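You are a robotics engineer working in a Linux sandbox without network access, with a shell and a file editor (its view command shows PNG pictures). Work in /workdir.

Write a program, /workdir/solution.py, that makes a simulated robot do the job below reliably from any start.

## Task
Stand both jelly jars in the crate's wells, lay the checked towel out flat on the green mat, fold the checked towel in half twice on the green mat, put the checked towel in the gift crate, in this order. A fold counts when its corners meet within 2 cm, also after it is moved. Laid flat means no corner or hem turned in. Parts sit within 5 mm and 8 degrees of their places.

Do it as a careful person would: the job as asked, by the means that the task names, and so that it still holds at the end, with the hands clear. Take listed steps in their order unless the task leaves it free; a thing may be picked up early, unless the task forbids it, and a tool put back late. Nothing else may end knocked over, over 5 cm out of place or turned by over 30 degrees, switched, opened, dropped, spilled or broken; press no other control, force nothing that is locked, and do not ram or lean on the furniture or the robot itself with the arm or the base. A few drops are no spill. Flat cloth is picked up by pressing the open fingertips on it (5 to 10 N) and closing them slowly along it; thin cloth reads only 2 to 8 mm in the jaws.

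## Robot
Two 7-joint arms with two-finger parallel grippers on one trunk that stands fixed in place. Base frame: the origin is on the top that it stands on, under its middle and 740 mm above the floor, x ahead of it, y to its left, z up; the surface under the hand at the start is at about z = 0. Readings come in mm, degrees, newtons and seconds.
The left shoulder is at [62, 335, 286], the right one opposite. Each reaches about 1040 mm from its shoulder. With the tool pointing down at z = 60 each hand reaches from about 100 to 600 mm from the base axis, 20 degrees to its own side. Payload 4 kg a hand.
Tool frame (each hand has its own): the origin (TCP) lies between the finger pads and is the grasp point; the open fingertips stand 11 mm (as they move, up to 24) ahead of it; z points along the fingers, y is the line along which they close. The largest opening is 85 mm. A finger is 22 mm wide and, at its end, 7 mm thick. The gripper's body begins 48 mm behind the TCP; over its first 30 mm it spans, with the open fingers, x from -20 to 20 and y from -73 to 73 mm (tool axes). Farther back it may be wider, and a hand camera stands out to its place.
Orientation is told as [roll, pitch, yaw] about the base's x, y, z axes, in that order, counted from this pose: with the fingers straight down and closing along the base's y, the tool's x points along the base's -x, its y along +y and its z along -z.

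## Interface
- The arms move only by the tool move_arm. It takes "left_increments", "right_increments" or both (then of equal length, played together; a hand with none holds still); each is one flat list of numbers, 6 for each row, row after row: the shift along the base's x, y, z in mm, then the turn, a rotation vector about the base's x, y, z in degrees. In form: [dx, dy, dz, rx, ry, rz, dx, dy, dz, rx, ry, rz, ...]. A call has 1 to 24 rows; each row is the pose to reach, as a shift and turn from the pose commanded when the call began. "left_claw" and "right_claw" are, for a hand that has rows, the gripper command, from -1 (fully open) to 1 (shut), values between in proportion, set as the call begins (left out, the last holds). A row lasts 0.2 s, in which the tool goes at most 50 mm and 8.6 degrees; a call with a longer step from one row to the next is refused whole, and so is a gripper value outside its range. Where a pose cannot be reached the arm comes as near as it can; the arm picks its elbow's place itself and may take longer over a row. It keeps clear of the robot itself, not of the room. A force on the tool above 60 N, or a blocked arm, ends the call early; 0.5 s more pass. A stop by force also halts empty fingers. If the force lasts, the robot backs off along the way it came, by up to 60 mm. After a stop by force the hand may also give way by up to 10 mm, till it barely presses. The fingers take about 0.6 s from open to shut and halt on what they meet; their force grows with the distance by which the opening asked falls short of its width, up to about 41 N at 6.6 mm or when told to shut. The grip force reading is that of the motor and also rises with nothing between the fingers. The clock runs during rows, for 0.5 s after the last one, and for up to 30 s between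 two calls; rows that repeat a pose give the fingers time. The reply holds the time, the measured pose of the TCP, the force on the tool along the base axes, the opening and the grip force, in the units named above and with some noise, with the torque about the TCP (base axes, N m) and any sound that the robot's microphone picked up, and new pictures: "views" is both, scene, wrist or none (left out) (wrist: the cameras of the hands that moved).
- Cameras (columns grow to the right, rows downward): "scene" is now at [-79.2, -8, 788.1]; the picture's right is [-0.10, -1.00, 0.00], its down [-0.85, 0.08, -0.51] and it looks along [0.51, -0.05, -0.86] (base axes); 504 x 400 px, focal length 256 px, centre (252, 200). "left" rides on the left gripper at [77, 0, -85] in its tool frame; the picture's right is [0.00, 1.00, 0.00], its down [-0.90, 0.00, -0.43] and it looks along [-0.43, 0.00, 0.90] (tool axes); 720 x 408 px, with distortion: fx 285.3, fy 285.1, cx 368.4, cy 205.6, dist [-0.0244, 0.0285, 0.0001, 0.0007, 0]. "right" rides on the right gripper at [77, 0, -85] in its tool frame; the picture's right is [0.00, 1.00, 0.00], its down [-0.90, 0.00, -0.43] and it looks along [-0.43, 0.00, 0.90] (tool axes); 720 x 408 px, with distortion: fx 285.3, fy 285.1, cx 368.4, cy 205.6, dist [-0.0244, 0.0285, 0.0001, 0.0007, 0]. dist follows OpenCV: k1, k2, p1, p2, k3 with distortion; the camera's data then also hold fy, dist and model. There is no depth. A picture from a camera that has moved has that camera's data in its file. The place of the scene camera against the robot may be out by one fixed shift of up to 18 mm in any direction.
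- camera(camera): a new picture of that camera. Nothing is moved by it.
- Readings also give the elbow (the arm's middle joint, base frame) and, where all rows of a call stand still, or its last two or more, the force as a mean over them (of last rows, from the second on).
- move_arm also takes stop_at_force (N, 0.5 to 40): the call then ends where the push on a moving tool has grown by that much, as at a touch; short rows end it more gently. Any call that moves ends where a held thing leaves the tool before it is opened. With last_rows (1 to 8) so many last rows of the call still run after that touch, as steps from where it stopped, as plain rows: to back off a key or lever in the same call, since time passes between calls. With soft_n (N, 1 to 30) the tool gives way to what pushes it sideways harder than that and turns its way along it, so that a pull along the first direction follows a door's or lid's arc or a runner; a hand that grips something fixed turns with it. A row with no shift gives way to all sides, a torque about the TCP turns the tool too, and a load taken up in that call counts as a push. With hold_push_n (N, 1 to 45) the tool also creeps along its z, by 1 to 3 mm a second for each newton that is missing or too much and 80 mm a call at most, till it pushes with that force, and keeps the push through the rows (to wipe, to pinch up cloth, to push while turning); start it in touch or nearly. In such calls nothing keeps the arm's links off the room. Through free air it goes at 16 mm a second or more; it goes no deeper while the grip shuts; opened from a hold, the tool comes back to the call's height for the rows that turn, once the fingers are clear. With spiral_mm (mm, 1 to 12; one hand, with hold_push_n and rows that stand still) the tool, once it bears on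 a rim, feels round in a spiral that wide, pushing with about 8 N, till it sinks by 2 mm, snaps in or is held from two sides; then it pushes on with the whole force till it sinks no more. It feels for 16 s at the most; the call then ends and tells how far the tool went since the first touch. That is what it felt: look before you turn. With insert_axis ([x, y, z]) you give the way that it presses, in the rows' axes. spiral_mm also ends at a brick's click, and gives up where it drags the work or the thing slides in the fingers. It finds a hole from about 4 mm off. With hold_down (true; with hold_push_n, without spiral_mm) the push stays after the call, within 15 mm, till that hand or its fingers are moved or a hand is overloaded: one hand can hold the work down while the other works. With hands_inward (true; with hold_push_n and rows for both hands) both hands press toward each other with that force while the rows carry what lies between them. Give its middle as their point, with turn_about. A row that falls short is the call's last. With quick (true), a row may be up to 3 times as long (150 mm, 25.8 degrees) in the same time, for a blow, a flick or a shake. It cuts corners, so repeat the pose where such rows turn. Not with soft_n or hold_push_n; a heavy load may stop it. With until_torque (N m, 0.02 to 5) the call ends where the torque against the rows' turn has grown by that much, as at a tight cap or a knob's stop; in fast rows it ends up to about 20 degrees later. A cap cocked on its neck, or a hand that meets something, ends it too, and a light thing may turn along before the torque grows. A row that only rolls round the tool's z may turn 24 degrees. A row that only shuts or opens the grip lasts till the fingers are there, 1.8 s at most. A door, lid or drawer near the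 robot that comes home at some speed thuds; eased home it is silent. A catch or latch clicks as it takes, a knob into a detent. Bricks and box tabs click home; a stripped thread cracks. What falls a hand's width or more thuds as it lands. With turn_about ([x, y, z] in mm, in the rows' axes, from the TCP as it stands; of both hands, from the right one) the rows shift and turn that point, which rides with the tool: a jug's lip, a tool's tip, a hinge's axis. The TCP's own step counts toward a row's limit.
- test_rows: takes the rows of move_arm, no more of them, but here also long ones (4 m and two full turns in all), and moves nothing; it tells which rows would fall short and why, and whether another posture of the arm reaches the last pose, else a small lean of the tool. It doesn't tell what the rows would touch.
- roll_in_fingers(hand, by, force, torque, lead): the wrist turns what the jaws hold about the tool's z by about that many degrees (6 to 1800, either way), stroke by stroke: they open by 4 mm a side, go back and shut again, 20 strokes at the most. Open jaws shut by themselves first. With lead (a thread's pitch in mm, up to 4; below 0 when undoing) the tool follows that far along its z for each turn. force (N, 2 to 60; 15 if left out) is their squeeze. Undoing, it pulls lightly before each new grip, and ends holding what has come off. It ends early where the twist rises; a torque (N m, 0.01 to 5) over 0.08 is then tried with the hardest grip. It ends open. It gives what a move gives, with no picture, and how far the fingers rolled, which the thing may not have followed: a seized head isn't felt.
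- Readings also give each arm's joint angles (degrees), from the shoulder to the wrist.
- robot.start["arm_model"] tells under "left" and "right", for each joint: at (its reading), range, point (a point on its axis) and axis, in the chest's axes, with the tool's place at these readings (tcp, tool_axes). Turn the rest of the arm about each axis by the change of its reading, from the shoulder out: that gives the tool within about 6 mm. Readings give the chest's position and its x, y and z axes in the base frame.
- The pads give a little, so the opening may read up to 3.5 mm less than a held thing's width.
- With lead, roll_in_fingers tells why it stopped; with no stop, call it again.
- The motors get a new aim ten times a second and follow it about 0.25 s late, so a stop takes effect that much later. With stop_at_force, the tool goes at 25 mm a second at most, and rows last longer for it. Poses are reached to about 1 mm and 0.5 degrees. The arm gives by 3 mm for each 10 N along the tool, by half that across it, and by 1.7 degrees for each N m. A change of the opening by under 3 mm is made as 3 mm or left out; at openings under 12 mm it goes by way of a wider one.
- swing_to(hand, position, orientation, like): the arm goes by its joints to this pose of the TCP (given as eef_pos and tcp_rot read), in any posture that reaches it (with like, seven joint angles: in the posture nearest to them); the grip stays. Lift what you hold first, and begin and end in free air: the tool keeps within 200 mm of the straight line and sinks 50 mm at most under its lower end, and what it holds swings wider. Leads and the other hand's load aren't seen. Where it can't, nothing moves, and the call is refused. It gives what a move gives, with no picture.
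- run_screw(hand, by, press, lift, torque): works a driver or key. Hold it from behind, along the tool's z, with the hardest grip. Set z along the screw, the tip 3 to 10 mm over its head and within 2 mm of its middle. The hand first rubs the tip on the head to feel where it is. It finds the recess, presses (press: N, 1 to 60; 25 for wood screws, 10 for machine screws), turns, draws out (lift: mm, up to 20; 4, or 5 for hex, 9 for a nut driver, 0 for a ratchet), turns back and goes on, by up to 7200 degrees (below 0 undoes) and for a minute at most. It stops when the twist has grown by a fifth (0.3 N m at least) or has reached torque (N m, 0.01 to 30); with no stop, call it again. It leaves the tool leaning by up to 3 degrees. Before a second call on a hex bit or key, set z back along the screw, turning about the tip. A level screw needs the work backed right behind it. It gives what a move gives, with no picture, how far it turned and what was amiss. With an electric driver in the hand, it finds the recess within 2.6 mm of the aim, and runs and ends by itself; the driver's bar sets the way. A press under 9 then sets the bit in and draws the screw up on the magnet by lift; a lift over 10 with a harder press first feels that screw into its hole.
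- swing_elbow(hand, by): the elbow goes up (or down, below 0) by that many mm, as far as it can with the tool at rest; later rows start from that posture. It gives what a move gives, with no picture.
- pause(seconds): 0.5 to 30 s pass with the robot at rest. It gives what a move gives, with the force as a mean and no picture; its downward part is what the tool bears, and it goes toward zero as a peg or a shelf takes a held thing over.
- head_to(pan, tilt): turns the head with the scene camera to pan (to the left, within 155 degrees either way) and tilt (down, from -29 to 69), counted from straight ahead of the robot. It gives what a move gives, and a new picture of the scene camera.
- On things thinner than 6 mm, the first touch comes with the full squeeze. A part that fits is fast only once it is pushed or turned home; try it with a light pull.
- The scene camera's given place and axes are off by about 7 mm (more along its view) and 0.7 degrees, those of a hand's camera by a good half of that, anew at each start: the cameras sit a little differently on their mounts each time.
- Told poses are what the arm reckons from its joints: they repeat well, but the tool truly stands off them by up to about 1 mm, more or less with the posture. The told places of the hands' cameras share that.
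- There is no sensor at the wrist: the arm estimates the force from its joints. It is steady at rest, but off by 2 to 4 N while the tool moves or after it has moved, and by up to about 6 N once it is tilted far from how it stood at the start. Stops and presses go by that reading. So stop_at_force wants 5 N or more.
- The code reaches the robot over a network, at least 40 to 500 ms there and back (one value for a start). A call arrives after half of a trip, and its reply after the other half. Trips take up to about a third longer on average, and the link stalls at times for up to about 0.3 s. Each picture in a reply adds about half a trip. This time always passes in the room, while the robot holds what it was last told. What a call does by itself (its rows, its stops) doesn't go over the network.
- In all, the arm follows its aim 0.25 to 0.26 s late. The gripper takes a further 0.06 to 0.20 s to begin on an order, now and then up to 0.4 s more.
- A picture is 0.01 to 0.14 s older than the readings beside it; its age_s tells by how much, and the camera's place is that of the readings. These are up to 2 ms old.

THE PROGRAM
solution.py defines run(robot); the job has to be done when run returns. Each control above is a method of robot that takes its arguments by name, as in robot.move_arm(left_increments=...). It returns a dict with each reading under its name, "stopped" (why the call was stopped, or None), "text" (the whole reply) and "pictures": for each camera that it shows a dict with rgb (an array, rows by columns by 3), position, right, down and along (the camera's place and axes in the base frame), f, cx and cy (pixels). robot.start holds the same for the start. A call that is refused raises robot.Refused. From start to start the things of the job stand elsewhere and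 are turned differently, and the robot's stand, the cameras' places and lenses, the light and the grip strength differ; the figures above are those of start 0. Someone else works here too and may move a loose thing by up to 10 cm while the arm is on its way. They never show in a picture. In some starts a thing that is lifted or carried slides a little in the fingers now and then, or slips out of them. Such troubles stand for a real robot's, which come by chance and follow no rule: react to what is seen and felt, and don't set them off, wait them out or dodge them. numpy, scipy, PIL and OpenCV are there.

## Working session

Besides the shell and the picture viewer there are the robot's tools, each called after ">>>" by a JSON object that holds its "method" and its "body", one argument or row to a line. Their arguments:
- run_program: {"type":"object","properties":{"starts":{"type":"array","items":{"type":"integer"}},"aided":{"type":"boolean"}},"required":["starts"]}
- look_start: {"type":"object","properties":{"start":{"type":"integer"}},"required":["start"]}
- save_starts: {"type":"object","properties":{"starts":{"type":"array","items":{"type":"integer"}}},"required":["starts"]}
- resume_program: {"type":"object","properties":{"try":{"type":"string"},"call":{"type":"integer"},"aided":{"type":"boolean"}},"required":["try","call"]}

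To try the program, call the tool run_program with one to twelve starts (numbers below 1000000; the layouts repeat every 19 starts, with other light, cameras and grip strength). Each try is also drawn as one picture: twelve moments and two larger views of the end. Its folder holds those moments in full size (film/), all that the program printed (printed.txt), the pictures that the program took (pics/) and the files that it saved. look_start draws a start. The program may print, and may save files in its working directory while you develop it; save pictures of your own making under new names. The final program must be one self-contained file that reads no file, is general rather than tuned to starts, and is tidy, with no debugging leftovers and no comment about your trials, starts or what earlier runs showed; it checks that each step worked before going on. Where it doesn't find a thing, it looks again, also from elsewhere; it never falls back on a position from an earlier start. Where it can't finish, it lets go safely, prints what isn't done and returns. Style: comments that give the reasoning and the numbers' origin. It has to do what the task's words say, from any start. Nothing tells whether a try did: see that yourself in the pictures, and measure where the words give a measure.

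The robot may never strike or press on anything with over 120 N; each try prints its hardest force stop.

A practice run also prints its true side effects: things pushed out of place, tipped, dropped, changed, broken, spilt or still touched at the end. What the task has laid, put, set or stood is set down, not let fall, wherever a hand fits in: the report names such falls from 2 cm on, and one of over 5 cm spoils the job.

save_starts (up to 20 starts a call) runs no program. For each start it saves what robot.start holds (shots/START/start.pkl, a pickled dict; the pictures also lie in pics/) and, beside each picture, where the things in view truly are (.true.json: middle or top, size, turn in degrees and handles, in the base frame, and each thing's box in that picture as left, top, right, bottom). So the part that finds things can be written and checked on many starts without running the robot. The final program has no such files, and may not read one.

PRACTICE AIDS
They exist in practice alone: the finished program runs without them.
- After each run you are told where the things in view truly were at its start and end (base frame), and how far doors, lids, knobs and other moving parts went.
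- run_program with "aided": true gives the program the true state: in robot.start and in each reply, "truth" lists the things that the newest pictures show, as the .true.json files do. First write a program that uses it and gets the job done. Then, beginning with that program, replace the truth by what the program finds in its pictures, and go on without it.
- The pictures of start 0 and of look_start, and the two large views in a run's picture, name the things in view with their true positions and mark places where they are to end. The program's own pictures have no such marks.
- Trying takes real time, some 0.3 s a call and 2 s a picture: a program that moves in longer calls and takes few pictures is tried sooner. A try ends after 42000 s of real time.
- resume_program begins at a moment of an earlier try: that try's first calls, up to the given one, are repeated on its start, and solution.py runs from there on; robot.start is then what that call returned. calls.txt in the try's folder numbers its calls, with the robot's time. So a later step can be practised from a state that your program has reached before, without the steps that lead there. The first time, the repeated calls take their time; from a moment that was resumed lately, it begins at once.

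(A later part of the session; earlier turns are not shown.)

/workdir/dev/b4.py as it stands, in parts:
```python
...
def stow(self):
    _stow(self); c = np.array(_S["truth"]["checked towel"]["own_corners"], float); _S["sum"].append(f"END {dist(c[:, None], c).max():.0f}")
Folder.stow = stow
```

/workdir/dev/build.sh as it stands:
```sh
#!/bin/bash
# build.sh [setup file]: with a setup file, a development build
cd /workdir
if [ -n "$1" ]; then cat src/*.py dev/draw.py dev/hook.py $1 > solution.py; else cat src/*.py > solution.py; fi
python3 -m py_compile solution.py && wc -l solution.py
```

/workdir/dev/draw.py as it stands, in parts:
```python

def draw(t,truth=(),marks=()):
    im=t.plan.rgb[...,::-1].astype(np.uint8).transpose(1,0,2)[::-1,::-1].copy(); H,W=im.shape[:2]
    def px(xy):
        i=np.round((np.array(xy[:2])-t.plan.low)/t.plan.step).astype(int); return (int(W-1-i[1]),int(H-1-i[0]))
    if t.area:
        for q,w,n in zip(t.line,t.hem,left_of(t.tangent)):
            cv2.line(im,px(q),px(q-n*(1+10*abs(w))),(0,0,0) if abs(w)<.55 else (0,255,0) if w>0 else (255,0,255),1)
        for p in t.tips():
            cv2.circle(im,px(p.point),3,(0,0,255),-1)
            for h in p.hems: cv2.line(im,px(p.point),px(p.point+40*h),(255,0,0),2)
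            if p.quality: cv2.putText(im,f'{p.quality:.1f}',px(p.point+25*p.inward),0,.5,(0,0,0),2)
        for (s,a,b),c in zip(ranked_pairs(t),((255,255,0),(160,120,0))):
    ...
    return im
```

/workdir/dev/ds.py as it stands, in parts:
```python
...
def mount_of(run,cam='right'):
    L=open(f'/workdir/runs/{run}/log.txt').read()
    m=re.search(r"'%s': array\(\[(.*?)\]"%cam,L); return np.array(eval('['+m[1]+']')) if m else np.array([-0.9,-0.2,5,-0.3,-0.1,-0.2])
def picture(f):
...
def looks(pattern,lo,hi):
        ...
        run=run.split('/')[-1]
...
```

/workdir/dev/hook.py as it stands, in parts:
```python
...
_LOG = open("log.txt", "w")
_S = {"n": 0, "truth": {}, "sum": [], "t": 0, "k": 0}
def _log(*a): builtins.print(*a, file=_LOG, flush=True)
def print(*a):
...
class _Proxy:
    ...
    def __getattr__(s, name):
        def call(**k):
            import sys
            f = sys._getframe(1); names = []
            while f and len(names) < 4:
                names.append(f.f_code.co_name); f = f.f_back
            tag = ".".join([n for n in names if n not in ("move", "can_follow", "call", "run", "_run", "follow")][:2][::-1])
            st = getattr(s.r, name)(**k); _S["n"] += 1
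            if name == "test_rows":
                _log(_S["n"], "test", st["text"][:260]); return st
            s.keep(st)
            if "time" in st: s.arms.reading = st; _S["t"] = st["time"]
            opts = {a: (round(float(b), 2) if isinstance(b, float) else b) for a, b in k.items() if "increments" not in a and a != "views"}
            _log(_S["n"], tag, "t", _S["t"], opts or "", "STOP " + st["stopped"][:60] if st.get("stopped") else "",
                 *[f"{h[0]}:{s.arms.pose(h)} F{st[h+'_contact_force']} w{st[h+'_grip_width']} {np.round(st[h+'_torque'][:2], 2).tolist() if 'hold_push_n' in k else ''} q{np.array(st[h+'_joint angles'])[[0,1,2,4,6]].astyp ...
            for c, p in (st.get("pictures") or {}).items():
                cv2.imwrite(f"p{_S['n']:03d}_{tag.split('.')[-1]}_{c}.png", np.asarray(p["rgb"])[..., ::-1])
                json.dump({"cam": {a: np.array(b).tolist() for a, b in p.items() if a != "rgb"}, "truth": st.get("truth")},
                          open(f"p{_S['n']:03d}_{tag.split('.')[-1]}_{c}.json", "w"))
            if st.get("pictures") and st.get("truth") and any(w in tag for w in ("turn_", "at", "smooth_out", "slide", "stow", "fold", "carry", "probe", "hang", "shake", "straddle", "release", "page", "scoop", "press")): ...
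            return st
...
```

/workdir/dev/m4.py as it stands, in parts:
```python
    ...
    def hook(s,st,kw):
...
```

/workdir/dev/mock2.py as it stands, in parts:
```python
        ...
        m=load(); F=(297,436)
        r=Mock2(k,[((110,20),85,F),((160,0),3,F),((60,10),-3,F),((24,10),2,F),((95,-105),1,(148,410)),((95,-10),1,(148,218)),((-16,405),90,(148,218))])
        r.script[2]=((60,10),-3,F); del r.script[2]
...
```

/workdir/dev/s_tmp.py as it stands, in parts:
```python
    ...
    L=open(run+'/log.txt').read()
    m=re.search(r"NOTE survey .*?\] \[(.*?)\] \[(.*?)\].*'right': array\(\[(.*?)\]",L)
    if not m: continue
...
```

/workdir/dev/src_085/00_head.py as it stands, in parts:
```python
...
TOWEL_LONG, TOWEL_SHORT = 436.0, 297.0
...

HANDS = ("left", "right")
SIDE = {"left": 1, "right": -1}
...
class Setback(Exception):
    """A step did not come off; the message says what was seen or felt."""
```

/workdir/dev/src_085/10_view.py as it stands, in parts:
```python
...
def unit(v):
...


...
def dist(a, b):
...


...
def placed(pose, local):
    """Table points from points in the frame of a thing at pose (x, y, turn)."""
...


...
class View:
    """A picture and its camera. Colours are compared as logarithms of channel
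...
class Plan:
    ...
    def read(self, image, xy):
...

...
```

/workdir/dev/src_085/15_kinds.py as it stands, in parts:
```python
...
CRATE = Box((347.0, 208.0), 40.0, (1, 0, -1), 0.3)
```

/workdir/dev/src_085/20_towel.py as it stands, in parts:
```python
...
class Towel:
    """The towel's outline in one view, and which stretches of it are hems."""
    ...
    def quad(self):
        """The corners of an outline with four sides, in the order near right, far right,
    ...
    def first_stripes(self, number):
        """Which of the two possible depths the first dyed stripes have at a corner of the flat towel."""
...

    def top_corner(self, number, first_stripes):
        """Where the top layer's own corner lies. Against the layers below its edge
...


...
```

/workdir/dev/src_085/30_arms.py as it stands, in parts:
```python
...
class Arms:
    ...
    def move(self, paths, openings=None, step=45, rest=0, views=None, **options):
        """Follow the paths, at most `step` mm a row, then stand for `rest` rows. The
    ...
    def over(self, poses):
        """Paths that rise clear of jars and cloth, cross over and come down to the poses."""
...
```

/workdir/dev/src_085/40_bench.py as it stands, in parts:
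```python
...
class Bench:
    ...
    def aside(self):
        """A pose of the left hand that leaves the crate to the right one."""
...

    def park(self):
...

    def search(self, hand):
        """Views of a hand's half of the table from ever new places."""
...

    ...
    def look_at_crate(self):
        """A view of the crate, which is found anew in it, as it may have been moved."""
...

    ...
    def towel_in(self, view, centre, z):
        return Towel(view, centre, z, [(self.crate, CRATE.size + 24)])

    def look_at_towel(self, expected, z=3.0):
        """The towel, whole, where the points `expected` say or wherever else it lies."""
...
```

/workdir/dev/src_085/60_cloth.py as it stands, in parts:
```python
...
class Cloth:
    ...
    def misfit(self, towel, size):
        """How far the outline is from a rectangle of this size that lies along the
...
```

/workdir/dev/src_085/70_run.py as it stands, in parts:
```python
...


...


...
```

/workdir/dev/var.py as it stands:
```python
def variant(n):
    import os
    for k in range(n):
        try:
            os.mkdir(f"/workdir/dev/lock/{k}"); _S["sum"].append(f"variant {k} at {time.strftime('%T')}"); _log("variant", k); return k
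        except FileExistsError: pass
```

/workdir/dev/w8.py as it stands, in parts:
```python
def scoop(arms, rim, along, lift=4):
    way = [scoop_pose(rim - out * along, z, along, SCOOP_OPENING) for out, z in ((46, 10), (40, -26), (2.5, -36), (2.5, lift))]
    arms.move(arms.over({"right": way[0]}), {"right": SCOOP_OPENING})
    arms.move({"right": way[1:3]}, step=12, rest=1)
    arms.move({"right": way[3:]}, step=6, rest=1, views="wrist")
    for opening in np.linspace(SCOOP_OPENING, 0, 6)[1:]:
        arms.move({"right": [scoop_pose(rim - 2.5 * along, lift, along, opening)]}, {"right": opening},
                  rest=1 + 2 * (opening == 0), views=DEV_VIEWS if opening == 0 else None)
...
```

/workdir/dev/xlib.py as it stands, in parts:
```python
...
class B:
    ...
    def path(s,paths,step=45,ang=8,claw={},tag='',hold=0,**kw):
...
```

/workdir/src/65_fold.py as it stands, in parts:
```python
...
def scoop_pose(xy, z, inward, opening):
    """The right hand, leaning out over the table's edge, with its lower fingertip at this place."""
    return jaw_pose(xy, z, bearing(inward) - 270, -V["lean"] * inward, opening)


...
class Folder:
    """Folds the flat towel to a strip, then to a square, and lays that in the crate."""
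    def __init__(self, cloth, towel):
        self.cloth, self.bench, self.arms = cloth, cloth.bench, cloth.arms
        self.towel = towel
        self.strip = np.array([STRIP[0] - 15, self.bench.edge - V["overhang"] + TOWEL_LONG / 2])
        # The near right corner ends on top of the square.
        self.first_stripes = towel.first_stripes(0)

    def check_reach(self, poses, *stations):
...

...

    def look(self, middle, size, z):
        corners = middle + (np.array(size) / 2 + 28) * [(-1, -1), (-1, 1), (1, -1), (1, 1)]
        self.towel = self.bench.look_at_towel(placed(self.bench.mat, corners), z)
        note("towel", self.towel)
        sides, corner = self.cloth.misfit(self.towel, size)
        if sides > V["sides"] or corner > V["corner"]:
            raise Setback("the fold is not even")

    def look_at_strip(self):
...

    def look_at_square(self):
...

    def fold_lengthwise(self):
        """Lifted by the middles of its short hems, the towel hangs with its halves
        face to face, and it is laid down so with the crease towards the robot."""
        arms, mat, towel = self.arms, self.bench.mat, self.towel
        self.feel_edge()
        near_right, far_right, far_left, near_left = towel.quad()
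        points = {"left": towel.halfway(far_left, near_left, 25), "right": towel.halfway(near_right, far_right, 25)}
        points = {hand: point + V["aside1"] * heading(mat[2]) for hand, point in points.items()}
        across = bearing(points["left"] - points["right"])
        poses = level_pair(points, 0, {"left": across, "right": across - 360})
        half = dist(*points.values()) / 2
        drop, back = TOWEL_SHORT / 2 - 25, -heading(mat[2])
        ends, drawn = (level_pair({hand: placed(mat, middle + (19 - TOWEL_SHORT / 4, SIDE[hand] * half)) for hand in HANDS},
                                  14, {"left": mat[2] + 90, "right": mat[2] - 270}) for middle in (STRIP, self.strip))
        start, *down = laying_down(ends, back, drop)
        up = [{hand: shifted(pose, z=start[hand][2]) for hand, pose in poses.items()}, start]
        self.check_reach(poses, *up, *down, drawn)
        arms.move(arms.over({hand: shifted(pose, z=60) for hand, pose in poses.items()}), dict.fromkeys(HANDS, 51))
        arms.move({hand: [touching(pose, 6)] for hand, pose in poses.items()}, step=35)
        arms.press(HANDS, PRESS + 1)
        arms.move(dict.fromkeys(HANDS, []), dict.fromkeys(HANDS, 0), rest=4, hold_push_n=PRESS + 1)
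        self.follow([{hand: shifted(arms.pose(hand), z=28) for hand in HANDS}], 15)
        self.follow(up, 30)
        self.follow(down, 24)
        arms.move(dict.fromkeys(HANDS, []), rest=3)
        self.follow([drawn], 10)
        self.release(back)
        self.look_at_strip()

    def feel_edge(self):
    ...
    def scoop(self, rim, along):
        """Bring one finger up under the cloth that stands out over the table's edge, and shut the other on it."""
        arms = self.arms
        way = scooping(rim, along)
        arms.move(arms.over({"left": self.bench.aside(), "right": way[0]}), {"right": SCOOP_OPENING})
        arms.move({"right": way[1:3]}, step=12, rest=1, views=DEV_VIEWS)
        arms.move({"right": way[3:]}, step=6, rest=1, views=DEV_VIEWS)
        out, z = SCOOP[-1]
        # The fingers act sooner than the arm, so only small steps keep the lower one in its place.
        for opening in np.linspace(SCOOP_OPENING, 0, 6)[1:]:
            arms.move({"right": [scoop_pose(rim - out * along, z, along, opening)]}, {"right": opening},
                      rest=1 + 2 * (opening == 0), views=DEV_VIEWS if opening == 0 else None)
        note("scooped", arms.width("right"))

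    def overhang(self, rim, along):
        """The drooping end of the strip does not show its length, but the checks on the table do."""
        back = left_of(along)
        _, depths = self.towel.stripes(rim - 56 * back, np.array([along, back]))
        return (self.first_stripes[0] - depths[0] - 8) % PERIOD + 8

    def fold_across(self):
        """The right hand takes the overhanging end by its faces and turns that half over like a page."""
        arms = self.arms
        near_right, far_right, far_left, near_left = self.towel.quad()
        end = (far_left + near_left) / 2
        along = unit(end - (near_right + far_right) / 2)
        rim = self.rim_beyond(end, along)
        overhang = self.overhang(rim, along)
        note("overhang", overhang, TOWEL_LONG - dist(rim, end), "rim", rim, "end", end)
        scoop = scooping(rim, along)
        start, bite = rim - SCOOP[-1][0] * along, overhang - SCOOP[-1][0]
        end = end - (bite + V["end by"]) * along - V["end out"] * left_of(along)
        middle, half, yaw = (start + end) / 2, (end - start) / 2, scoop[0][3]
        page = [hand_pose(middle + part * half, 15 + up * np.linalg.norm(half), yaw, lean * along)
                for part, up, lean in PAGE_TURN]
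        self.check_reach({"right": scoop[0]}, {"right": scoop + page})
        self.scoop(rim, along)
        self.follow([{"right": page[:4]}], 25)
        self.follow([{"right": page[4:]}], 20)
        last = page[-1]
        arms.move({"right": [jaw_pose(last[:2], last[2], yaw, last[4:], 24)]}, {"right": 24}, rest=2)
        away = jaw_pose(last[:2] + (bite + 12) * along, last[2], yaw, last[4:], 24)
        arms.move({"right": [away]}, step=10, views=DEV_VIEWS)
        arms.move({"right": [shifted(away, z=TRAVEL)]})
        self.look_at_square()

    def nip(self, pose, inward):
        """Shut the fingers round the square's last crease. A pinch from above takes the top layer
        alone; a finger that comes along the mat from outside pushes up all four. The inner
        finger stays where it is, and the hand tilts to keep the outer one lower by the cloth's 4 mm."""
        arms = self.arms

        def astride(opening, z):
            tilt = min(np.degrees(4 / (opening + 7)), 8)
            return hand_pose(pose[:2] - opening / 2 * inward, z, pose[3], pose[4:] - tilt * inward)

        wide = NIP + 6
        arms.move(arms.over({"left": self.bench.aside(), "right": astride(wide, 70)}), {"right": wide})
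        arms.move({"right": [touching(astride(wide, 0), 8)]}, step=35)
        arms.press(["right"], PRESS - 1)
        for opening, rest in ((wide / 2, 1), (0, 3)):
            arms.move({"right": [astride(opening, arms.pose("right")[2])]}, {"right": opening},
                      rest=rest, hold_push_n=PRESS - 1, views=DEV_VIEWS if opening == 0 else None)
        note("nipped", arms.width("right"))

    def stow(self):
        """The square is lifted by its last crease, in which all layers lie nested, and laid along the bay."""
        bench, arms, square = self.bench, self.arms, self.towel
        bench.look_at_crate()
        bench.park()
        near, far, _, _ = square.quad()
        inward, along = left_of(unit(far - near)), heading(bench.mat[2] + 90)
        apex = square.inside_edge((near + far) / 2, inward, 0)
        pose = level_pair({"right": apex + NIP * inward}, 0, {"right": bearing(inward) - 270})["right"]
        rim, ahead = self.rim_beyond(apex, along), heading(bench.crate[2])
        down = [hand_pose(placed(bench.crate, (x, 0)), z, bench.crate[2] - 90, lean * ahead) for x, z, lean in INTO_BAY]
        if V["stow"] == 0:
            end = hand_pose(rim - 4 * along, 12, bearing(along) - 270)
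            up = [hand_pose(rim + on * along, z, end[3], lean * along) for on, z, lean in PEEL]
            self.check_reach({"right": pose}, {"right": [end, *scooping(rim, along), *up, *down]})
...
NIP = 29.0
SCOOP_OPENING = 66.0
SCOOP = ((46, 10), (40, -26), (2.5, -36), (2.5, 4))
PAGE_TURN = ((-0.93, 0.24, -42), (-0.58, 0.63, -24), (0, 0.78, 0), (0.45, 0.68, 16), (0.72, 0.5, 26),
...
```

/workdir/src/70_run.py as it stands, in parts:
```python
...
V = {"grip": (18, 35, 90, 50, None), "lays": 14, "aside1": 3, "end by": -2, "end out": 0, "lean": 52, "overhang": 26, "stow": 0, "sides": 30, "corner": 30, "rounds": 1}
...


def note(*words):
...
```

```bash
cd /workdir; cat > dev/tsq.py <<'EOF'
import sys; sys.path.insert(0,'/workdir/dev'); from ds import *
def edge_keep(run):
    L=open(f'/workdir/runs/{run}/log.txt').read()
    l=[x for x in L.split('\n') if x.startswith('NOTE survey')]
    if not l: return None
    mat=np.array(re.findall(r'\] \[(.*?)\]',l[0])[0].split(),float); e=re.search(r'felt edge (\S+) (\S+)',L)
    return mat,float(e[1])+float(e[2])
def load2(run,call,z):
    fs=[f for f in sorted(glob.glob(f'/workdir/runs/{run}/p*_right.png')) if int(f.split('/')[-1][1:4])<=call]; f=fs[-1]
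    p,T=picture(f); v=M.View(p,'right',mount_of(run)); mat,edge=edge_keep(run)
    t=[t for t in T if 'towel' in t['name']][0]
    keep=[(np.r_[mat[:2]+(18,405),0],M.CRATE.size+24),(np.r_[M.placed(mat,(0,edge-500)),mat[2]],(2000,1000))]
    return M.Towel(v,t['centre'][:2],z,keep),np.array(t['own_corners'],float)
for run in sorted(glob.glob('/workdir/runs/'+sys.argv[1])):
    run=run.split('/')[-1]; ls=list(looks(run,0,2))
    for i,(r,call,a) in enumerate(ls):
        if i and ls[i-1][2]>.96 and .4<a<.55:
            flat,c=load2(run,ls[i-1][1],3.); d=c[:,:2]-c[:,:2].mean(0); order=np.argsort(np.arctan2(d[:,1],d[:,0]))
            fs=[flat.first_stripes(k) for k in range(4)]
            strip,c=load2(run,call,6.); c=c[order]; q=strip.quad(); sides=M.dist(q,np.roll(q,-1,0)); lack=np.array([M.dist(strip.line,p).min() for p in q])
            t2=strip.top_corner(2,fs[2])
            print(run[4:],'strip',sides,lack,'skew %.1f'%((q[1]-q[2])@M.unit(q[2]-q[3])),'q2-B0',q[2]-c[3,:2],'t2-T1',t2-c[2,:2],'|q2-t2| %.0f'%M.dist(q[2],t2),'r%.0f l%.0f'%(M.dist(c[0],c[1]),M.dist(c[2],c[3])))
            if i+1<len(ls) and .2<ls[i+1][2]<.3:
                sq,c=load2(run,ls[i+1][1],10.); c=c[order]; s=sq.quad(); t0=sq.top_corner(2,fs[0]); P=np.array([q[2],t2,s[2],t0])
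                print('     square',M.dist(s,np.roll(s,-1,0)),'t0-B3',t0-c[0,:2],'rel t0',(P-t0).round().astype(int).tolist(),'est %.0f'%M.dist(P[:,None],P).max(),'true %.0f'%M.dist(c[:,None],c).max(),'xy %.0f'%M.dist(c[:,None,:2],c[:,:2]).max(),(c[:,:2]-c[0,:2]).astype(int).tolist())
EOF
python3 dev/tsq.py '086_*'
```

```text
start228 strip [146.  413.8 142.9 409.9] [1.5 3.  3.4 1.3] skew -7.5 q2-B0 [0.3 0.7] t2-T1 [-1.6  0.9] |q2-t2| 5 r10 l7
     square [150.4 224.9 146.2 218. ] t0-B3 [1.7 0.4] rel t0 [[3, 0], [3, -5], [2, 13], [0, 0]] est 17 true 20 xy 19 [[0, 0], [-3, 10], [8, -6], [4, -1]]
start229 strip [143.9 413.9 147.6 412.2] [2.4 2.6 1.2 2.5] skew -3.1 q2-B0 [ 2.8 -2.3] t2-T1 [0.4 0.1] |q2-t2| 1 r4 l5
     square [150.3 222.9 143.8 219.5] t0-B3 [ 0.4 -0.9] rel t0 [[4, 0], [4, 0], [1, 6], [0, 0]] est 7 true 8 xy 8 [[0, 0], [0, 4], [5, -2], [2, 0]]
start230 strip [146.6 413.  147.5 408.3] [2.8 2.6 5.1 3.4] skew -11.3 q2-B0 [2.4 2.3] t2-T1 [-0.4 -0.1] |q2-t2| 4 r4 l4
start231 strip [145.  417.5 146.8 413.8] [2.7 2.9 6.5 2.1] skew -8.5 q2-B0 [3.9 0.2] t2-T1 [0.8 0.7] |q2-t2| 6 r11 l7
     square [147.4 220.9 146.8 219.7] t0-B3 [-0.4  1.1] rel t0 [[5, 1], [5, -4], [5, 7], [0, 0]] est 12 true 15 xy 14 [[0, 0], [0, 9], [6, -4], [1, 1]]
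start232 strip [144.3 414.3 148.5 413. ] [1.8 1.8 2.4 3.1] skew -4.1 q2-B0 [3.9 3.3] t2-T1 [-0.6  1.3] |q2-t2| 3 r6 l4
     square [149.6 217.9 145.2 222.5] t0-B3 [ 0.5 -2.8] rel t0 [[7, -5], [6, -7], [5, 3], [0, 0]] est 10 true 15 xy 14 [[0, 0], [4, -1], [8, -11], [5, -11]]
start235 strip [146.4 414.1 141.4 409.2] [2.8 2.6 2.8 0.4] skew -3.7 q2-B0 [-0.9 -0.7] t2-T1 [3.6 2.6] |q2-t2| 4 r12 l6
     square [149.8 223.3 144.8 218.4] t0-B3 [0.9 2. ] rel t0 [[3, -2], [7, -4], [5, 8], [0, 0]] est 12 true 17 xy 14 [[0, 0], [5, 9], [7, -5], [6, 0]]
start236 strip [145.7 417.5 146.9 413.5] [1.8 2.7 2.9 2. ] skew -8.8 q2-B0 [3.5 2. ] t2-T1 [-0.6  0.3] |q2-t2| 3 r6 l4
     square [150.3 219.9 145.6 220.5] t0-B3 [0.3 0.9] rel t0 [[5, -6], [5, -9], [5, 3], [0, 0]] est 12 true 14 xy 14 [[0, 0], [-1, 3], [7, -8], [3, -8]]
start238 strip [140.1 416.3 143.  415. ] [2.3 2.7 3.5 1.4] skew -16.4 q2-B0 [-0.6  1.4] t2-T1 [0.5 2. ] |q2-t2| 17 r21 l17
start239 strip [143.3 417.2 146.8 412.2] [2.  2.1 1.7 2.9] skew -8.3 q2-B0 [0.6 0.6] t2-T1 [0.9 2. ] |q2-t2| 3 r5 l6
     square [150.  218.6 143.5 219.6] t0-B3 [-0.5 -1. ] rel t0 [[3, 2], [3, -1], [0, 6], [0, 0]] est 8 true 10 xy 10 [[0, 0], [1, 5], [3, -5], [2, -1]]
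start241 strip [142.7 412.7 146.2 410.6] [1.1 3.5 5.  1.8] skew -18.1 q2-B0 [1.7 1.2] t2-T1 [-0.8  1.8] |q2-t2| 14 r28 l15
     square [151.  231.1 153.8 211.9] t0-B3 [3.4 8.2] rel t0 [[6, 12], [7, -2], [6, 27], [0, 0]] est 29 true 47 xy 47 [[0, 0], [-27, 30], [12, 3], [8, 19]]
start242 strip [146.  415.1 146.9 412.3] [2.5 2.9 3.7 1.2] skew -3.7 q2-B0 [7.4 0.8] t2-T1 [0.7 0.2] |q2-t2| 3 r6 l8
     square [149.6 221.  145.2 218.5] t0-B3 [ 0.2 -1.2] rel t0 [[4, -3], [5, -6], [2, 6], [0, 0]] est 12 true 14 xy 14 [[0, 0], [1, 5], [4, -9], [-3, -7]]
start243 strip [146.6 417.  147.9 411.9] [2.3 2.  4.4 1.9] skew -13.0 q2-B0 [3.9 0.7] t2-T1 [ 0.6 -1.8] |q2-t2| 5 r9 l3
     square [151.4 220.5 146.1 221.5] t0-B3 [ 1.9 -1.3] rel t0 [[5, -3], [4, -7], [2, 2], [0, 0]] est 10 true 12 xy 10 [[0, 0], [2, -2], [6, -8], [3, -5]]
```

```bash
cd /workdir; for r in $(ls runs | grep -E '^0(3[7-9]|[4-7][0-9])'); do if grep -q "NOTE survey" runs/$r/log.txt 2>/dev/null; then python3 dev/folds.py $r | grep -A1 "flat" | grep fold_len | sed "s/^/$r/" | cut -c1-140; fi; done; ls runs | sed 's/_.*//' | uniq -c | awk '$1>3' | tail -8
```

```text
037_start10  69 fold_lengthw w2.8/2.4       [[-95,-209,12],[151,-215,3],[156,218,3],[-95,221,6]] r247 l252 max502
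037_start11  103 fold_lengthw w2.3/2.3      [[-83,-211,3],[158,-191,3],[121,236,3],[-89,220,14]] r243 l212 max493
037_start18  90 fold_lengthw w3.0/2.2       [[-100,-211,7],[146,-217,3],[154,214,6],[-94,223,3]] r247 l249 max503
037_start3  72 fold_lengthw w2.5/2.8       [[-97,-209,8],[145,-215,3],[152,215,7],[-94,223,3]] r243 l247 max499
037_start4  105 fold_lengthw w2.9/2.3      [[-91,-211,10],[154,-210,4],[154,220,5],[-95,225,3]] r246 l250 max502
037_start7  69 fold_lengthw w2.4/2.4       [[-91,-212,4],[157,-212,3],[152,219,7],[-93,220,3]] r249 l246 max500
038_start7  10 fold_lengthw w2.9/0.0       [[-110,-206,4],[164,-210,3],[153,222,7],[-92,226,3]] r275 l246 max506
039_start7  11 fold_lengthw w2.4/2.4       [[-90,-212,4],[157,-212,3],[153,219,7],[-93,220,3]] r248 l247 max500
066_start190  113 fold_lengthw w2.8/2.8      [[-90,-205,4],[153,-210,6],[155,223,5],[-87,227,3]] r244 l243 max500
066_start192  212 fold_lengthw w2.8/2.4      [[-87,-210,3],[155,-207,3],[152,228,5],[-95,223,13]] r243 l248 max500
066_start194  109 fold_lengthw w2.4/2.4      [[-95,-209,3],[154,-208,5],[154,228,4],[-96,226,3]] r249 l250 max504
066_start195  114 fold_lengthw w2.9/2.9      [[-90,-212,3],[159,-209,4],[151,223,12],[-96,224,3]] r250 l248 max503
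066_start199  127 fold_lengthw w2.5/2.5      [[-99,-208,7],[148,-215,3],[154,220,10],[-93,225,3]] r248 l248 max503
066_start204  97 fold_lengthw w2.4/2.4       [[-84,-210,5],[164,-214,3],[164,222,4],[-84,221,5]] r249 l249 max501
072_start210  157 fold_lengthw w2.8/2.8      [[-90,-211,3],[146,-209,11],[154,225,4],[-96,220,9]] r237 l251 max501
072_start213  146 fold_lengthw w2.4/2.4      [[-94,-213,6],[155,-205,3],[153,223,3],[-95,221,3]] r250 l249 max502
072_start215  98 fold_lengthw w2.4/2.4       [[-92,-209,8],[155,-209,3],[155,222,3],[-93,221,3]] r248 l249 max498
072_start217  151 fold_lengthw w2.5/2.5      [[-96,-209,7],[152,-216,3],[154,217,4],[-93,223,3]] r249 l248 max504
072_start218  152 fold_lengthw w2.3/2.3      [[-92,-212,3],[157,-203,3],[151,232,3],[-99,221,5]] r250 l251 max508
072_start219  99 fold_lengthw w2.3/2.3       [[-91,-208,4],[154,-209,3],[153,218,10],[-92,223,7]] r246 l246 max499
072_start221  180 fold_lengthw w2.4/2.4      [[-89,-211,6],[155,-207,3],[149,220,3],[-94,221,3]] r245 l244 max497
072_start225  125 fold_lengthw w2.4/2.7      [[-81,-200,3],[163,-210,3],[160,226,6],[-84,228,3]] r245 l245 max503
     12 005
     12 006
     12 035
     12 036
     12 037
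     12 066
     12 072
     12 086
```

```bash
cd /workdir; python3 - <<'EOF'
p='src/65_fold.py'; s=open(p).read()
def rep(a,b):
    global s
    assert s.count(a)==1,(a,s.count(a)); s=s.replace(a,b)
rep('''        # The near right corner ends on top of the square.
        self.first_stripes = towel.first_stripes(0)
''','''        self.first_stripes = [towel.first_stripes(corner) for corner in range(4)]
        self.corners = []
''')
a=s.index("    def look(self, middle"); b=s.index("    def fold_lengthwise")
s=s[:a]+'''    def check_fold(self, middle, size, z, on_top, limit):
        """Look at the fold. All corners gather at its far left, where the outline shows the
        outermost and the checks show the one on top; those now covered were seen before."""
        frame = middle + (np.array(size) / 2 + 28) * [(-1, -1), (-1, 1), (1, -1), (1, 1)]
        towel = self.towel = self.bench.look_at_towel(placed(self.bench.mat, frame), z)
        note("towel", towel)
        self.corners += [towel.quad()[FAR_LEFT], towel.top_corner(FAR_LEFT, self.first_stripes[on_top])]
        apart = dist(np.array(self.corners)[:, None], self.corners).max()
        note("apart", apart)
        if max(self.cloth.misfit(towel, size)) > 13 or apart > limit:
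            raise Setback("the fold is not even")

'''+s[b:]
rep("        self.look_at_strip()\n","        self.check_fold(self.strip, (TOWEL_SHORT / 2 - 3, TOWEL_LONG - OVERHANG + 3), 6.0, FAR_LEFT, 11)\n")
rep("        self.look_at_square()\n","        self.check_fold(self.strip + (0, TOWEL_LONG / 4), (TOWEL_SHORT / 2, TOWEL_LONG / 2), 10.0, NEAR_RIGHT, V[\"square\"])\n")
s=s.replace('V["overhang"]','OVERHANG').replace('-V["lean"] * inward','-SCOOP_LEAN * inward')
rep("self.first_stripes[0] - depths[0]","self.first_stripes[NEAR_RIGHT][0] - depths[0]")
rep("SCOOP_OPENING = 66.0\n","OVERHANG = 26.0\nSCOOP_OPENING, SCOOP_LEAN = 66.0, 52.0\n")
rep("""        bench.look_at_crate()
        bench.park()
""","""        bench.look_at_crate()
        bench.park()
        arms.move(arms.over({"left": bench.aside()}))
""")
rep('''arms.move(arms.over({"left": self.bench.aside(), "right": astride(wide, 70)})''','''arms.move(arms.over({"right": astride(wide, 70)})''')
rep('''arms.move(arms.over({"left": self.bench.aside(), "right": way[0]})''','''arms.move(arms.over({"right": way[0]})''')
rep('''        self.check_reach({"right": scoop[0]}, {"right": scoop + page})
''','''        arms.move(arms.over({"left": self.bench.aside()}))
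        self.check_reach({"right": scoop[0]}, {"right": scoop + page})
''')
open(p,'w').write(s)

p='src/40_bench.py'; s=open(p).read()
rep('''        return Towel(view, centre, z, [(self.crate, CRATE.size + 24)])''',
'''        """The crate's wood and the floor beside the table have much the towel's colour."""
        floor = np.r_[placed(self.mat, (0, self.edge - 500)), self.mat[2]], (2000, 1000)
        return Towel(view, centre, z, [(self.crate, CRATE.size + 24), floor])''')
open(p,'w').write(s)

p='src/00_head.py'; s=open(p).read()
rep("HANDS = (","NEAR_RIGHT, FAR_RIGHT, FAR_LEFT, NEAR_LEFT = range(4)\n\nHANDS = (")
open(p,'w').write(s)

p='src/70_run.py'; s=open(p).read()
a=s.index("V = {"); b=s.index("\n",a)
s=s[:a]+'V = {"grip": (18, 35, 90, 50, None), "lays": 30, "aside1": 3, "end by": 5, "end out": 6, "stow": 0, "square": 15, "rounds": 4}'+s[b:]
open(p,'w').write(s)

p='dev/hook.py'; s=open(p).read()
rep('''            st = getattr(s.r, name)(**k); _S["n"] += 1
''','''            if time.time() - _S["t0"] > _S["cap"]: raise KeyError("wall cap")
            st = getattr(s.r, name)(**k); _S["n"] += 1
''')
rep('"t": 0, "k": 0}','"t": 0, "k": 0, "t0": time.time(), "cap": 1e9}')
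open(p,'w').write(s)
EOF
cat > dev/b4.py <<'EOF'
def setup(k):
    global DEV_VIEWS, DEV_SCENE
    DEV_VIEWS, DEV_SCENE = "wrist", None
    V["stow"] = k % 2; _S["cap"] = 3700
    _S["sum"].append(f"k{k} v{k % 2}")
_stow = Folder.stow
def stow(self):
    _S["cap"] += 500
    _stow(self); c = np.array(_S["truth"]["checked towel"]["own_corners"], float); _S["sum"].append(f"END {dist(c[:, None], c).max():.0f}")
Folder.stow = stow
EOF
dev/build.sh && timeout 550 python3 dev/mock2.py 0 2>&1 | tail -20; sed -n '/def stow/,/^STRIP/p' src/65_fold.py
```

```text
1718 solution.py
Beginning the towel again: the fold is not even
Not done: the towel is nowhere to be seen whole
/tmp/tmpj4ymrpp1
    def stow(self):
        """The square is lifted by its last crease, in which all layers lie nested, and laid along the bay."""
        bench, arms, square = self.bench, self.arms, self.towel
        bench.look_at_crate()
        bench.park()
        arms.move(arms.over({"left": bench.aside()}))
        near, far, _, _ = square.quad()
        inward, along = left_of(unit(far - near)), heading(bench.mat[2] + 90)
        apex = square.inside_edge((near + far) / 2, inward, 0)
        pose = level_pair({"right": apex + NIP * inward}, 0, {"right": bearing(inward) - 270})["right"]
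        rim, ahead = self.rim_beyond(apex, along), heading(bench.crate[2])
        down = [hand_pose(placed(bench.crate, (x, 0)), z, bench.crate[2] - 90, lean * ahead) for x, z, lean in INTO_BAY]
        if V["stow"] == 0:
            end = hand_pose(rim - 4 * along, 12, bearing(along) - 270)
            up = [hand_pose(rim + on * along, z, end[3], lean * along) for on, z, lean in PEEL]
            self.check_reach({"right": pose}, {"right": [end, *scooping(rim, along), *up, *down]})
            self.nip(pose, inward)
            self.follow([{"right": [shifted(arms.pose("right"), z=12), end]}], 16)
            arms.move({"right": [shifted(end, -14 * along)]}, {"right": 36}, rest=2, views=DEV_VIEWS)
            self.scoop(rim, along)
        else:
            up = [shifted(pose, on * inward, z) for on, z in ((60, 120), (150, 177), (160, 295))]
            self.check_reach({"right": pose}, {"right": [*up, *down]})
            self.nip(pose, inward)
            self.follow([{"right": [shifted(arms.pose("right"), z=27)]}], 15)
        self.follow([{"right": up}], 20)
        self.follow([{"right": down[:3]}], 22)
        self.follow([{"right": down[3:7]}], 16)
        self.follow([{"right": down[7:]}], 12)
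        arms.move({"right": [shifted(arms.pose("right"), 8 * ahead)]}, {"right": 30}, rest=2)
        arms.move({"right": [shifted(arms.pose("right"), z=TRAVEL)]}, step=25, views=DEV_VIEWS)
        bench.look({"right": camera_pose(placed(bench.crate, BAY_MIDDLE + (0, 40)), 300, -90, 20)})
        bench.look({"right": camera_pose(placed(bench.crate, BAY_MIDDLE + (40, 0)), 300, 0, 20)})
        bench.park()


STRIP = np.array([110.0, -37])
```

```bash
cd /workdir; cat dev/mock.py | head -30; cat >> dev/b4.py <<'EOF'
_reach = Folder.check_reach
def check_reach(self, *a):
    try: _reach(self, *a)
    except Setback: _S["sum"].append("REACH?")
Folder.check_reach = check_reach
EOF
sed -i 's/^    pass$/    print(*words)/' solution.py; timeout 550 python3 dev/mock2.py 0 2>&1 | tail -12 | cut -c1-200
```

```text
import sys, pickle, json, numpy as np, os, importlib.util, tempfile
from scipy.spatial.transform import Rotation as Rot
sys.path.insert(0,'/workdir/dev'); import kin
R0=np.diag([-1.,1,-1])
class Refused(Exception): pass
class Mock:
    Refused=Refused
    def __init__(s,k,truth=True):
        s.start=pickle.load(open(f'/workdir/shots/{k}/start.pkl','rb'))
        if truth: s.start['truth']=json.load(open(f'/workdir/shots/{k}/pics/000_scene.true.json'))['things']
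        s.st=dict(s.start); s.q={h:np.array(s.start[h+'_joint angles']) for h in('left','right')}; s.n=0; s.hook=None
    def move_arm(s,**k):
        st=dict(s.st); st['pictures']={}; s.n+=1; m=3 if k.get('quick') else 1
        for h in('left','right'):
            if h+'_increments' not in k: continue
            rows=np.array(k[h+'_increments']).reshape(-1,6); assert 1<=len(rows)<=24
            p0=np.array(st[h+'_eef_pos']); Ra=Rot.from_euler('xyz',st[h+'_tcp_rot'],degrees=True); last=np.zeros(6); worst=0
            for r in rows:
                assert np.linalg.norm(r[:3]-last[:3])<=50*m,(s.n,r,last)
                assert np.degrees((Rot.from_rotvec(r[3:],degrees=True)*Rot.from_rotvec(last[3:],degrees=True).inv()).magnitude())<=8.6*m,(s.n,r,last)
                last=r; R=Rot.from_rotvec(r[3:],degrees=True)*Ra
                pass
            if worst>3: print('   IK call',s.n,h,'err',round(worst),s.q[h].round(),(p0+r[:3]).round())
            st[h+'_eef_pos']=(p0+r[:3]).tolist(); st[h+'_tcp_rot']=R.as_euler('xyz',degrees=True).tolist()
            if h+'_claw' in k: st[h+'_grip_width']=max(2,(1-k[h+'_claw'])*42.5)
        st['time']=round(st['time']+0.2*len(rows)+0.7,1)
        if s.hook: s.hook(s,st,k)
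        s.st=st; return st
    def swing_to(s,hand,position,orientation,like=None):
        st=dict(s.st); st['pictures']={}; st[hand+'_eef_pos']=list(position); st[hand+'_tcp_rot']=list(orientation); s.st=st; return st
quad [[310.0, -520.0], [457.0, -520.0], [449.0, -121.0], [302.0, -123.0]] sides [146.29616474 399.6881032  146.65115193 397.34402534] lacking [2.36171516 2.73834088 2.60519644 2.24179977] area 0.963
Beginning the towel again: the fold is not even
towel <sol.Towel object at 0x7f5531bfe9c0>
quad [[310.0, -521.0], [457.0, -521.0], [449.0, -120.0], [302.0, -121.0]] sides [147.46396068 401.32908925 147.3268661  399.70469028] lacking [2.38606094 2.4504443  2.11764186 2.96770567] area 0.452
option 1352 [ 450. -120.] 1.0 [ 455. -520.] 0.0 turn -7 way 1 drop 297.0 yaws [90, -135] True
span 360.22676220474347 430.9999999999997 436.0
towel <sol.Towel object at 0x7f5531bfe470>
quad [[309.0, -340.0], [457.0, -337.0], [452.0, -120.0], [304.0, -123.0]] sides [147.96263214 217.21513134 147.68328623 216.54767289] lacking [1.56657711 3.03370928 1.56173748 2.63828681] area 0.245
option 782 [ 452. -120.] 1.0 [ 456. -337.] 1.0 turn -1 way 1 drop 436.0 yaws [90, -268] True
span 182.57779686437524 430.9999999999986 436.0
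Not done: the towel is nowhere to be seen whole
/tmp/tmp0uzzanw4
```

```bash
cd /workdir; sed -i 's/((95,-105),1,(148,410)),((95,-10),1,(148,218))/((95,-105),0,(148,436)),((95,4),0,(148,218))/' dev/mock2.py; timeout 550 python3 dev/mock2.py 0 2>&1 | tail -8 | cut -c1-200; dev/build.sh dev/b4.py
```

```text
overhang 18.675756156471063 25.249294953363346 rim [ 380.06734512 -519.93010498] end [ 379.31326543 -109.18009213]
scooped 6.0
towel <sol.Towel object at 0x7fe489f0e9c0>
apart 3.8697959821961327
quad [[306.0, -323.0], [451.0, -323.0], [451.0, -109.0], [305.0, -109.0]] sides [145.48578885 213.71902116 146.6225363  213.74839538] lacking [2.64272169 2.327057   2.37390699 2.5673011 ] area 0.946
nipped 6.0
scooped 6.0
/tmp/tmpc9imrv7x
1822 solution.py
```

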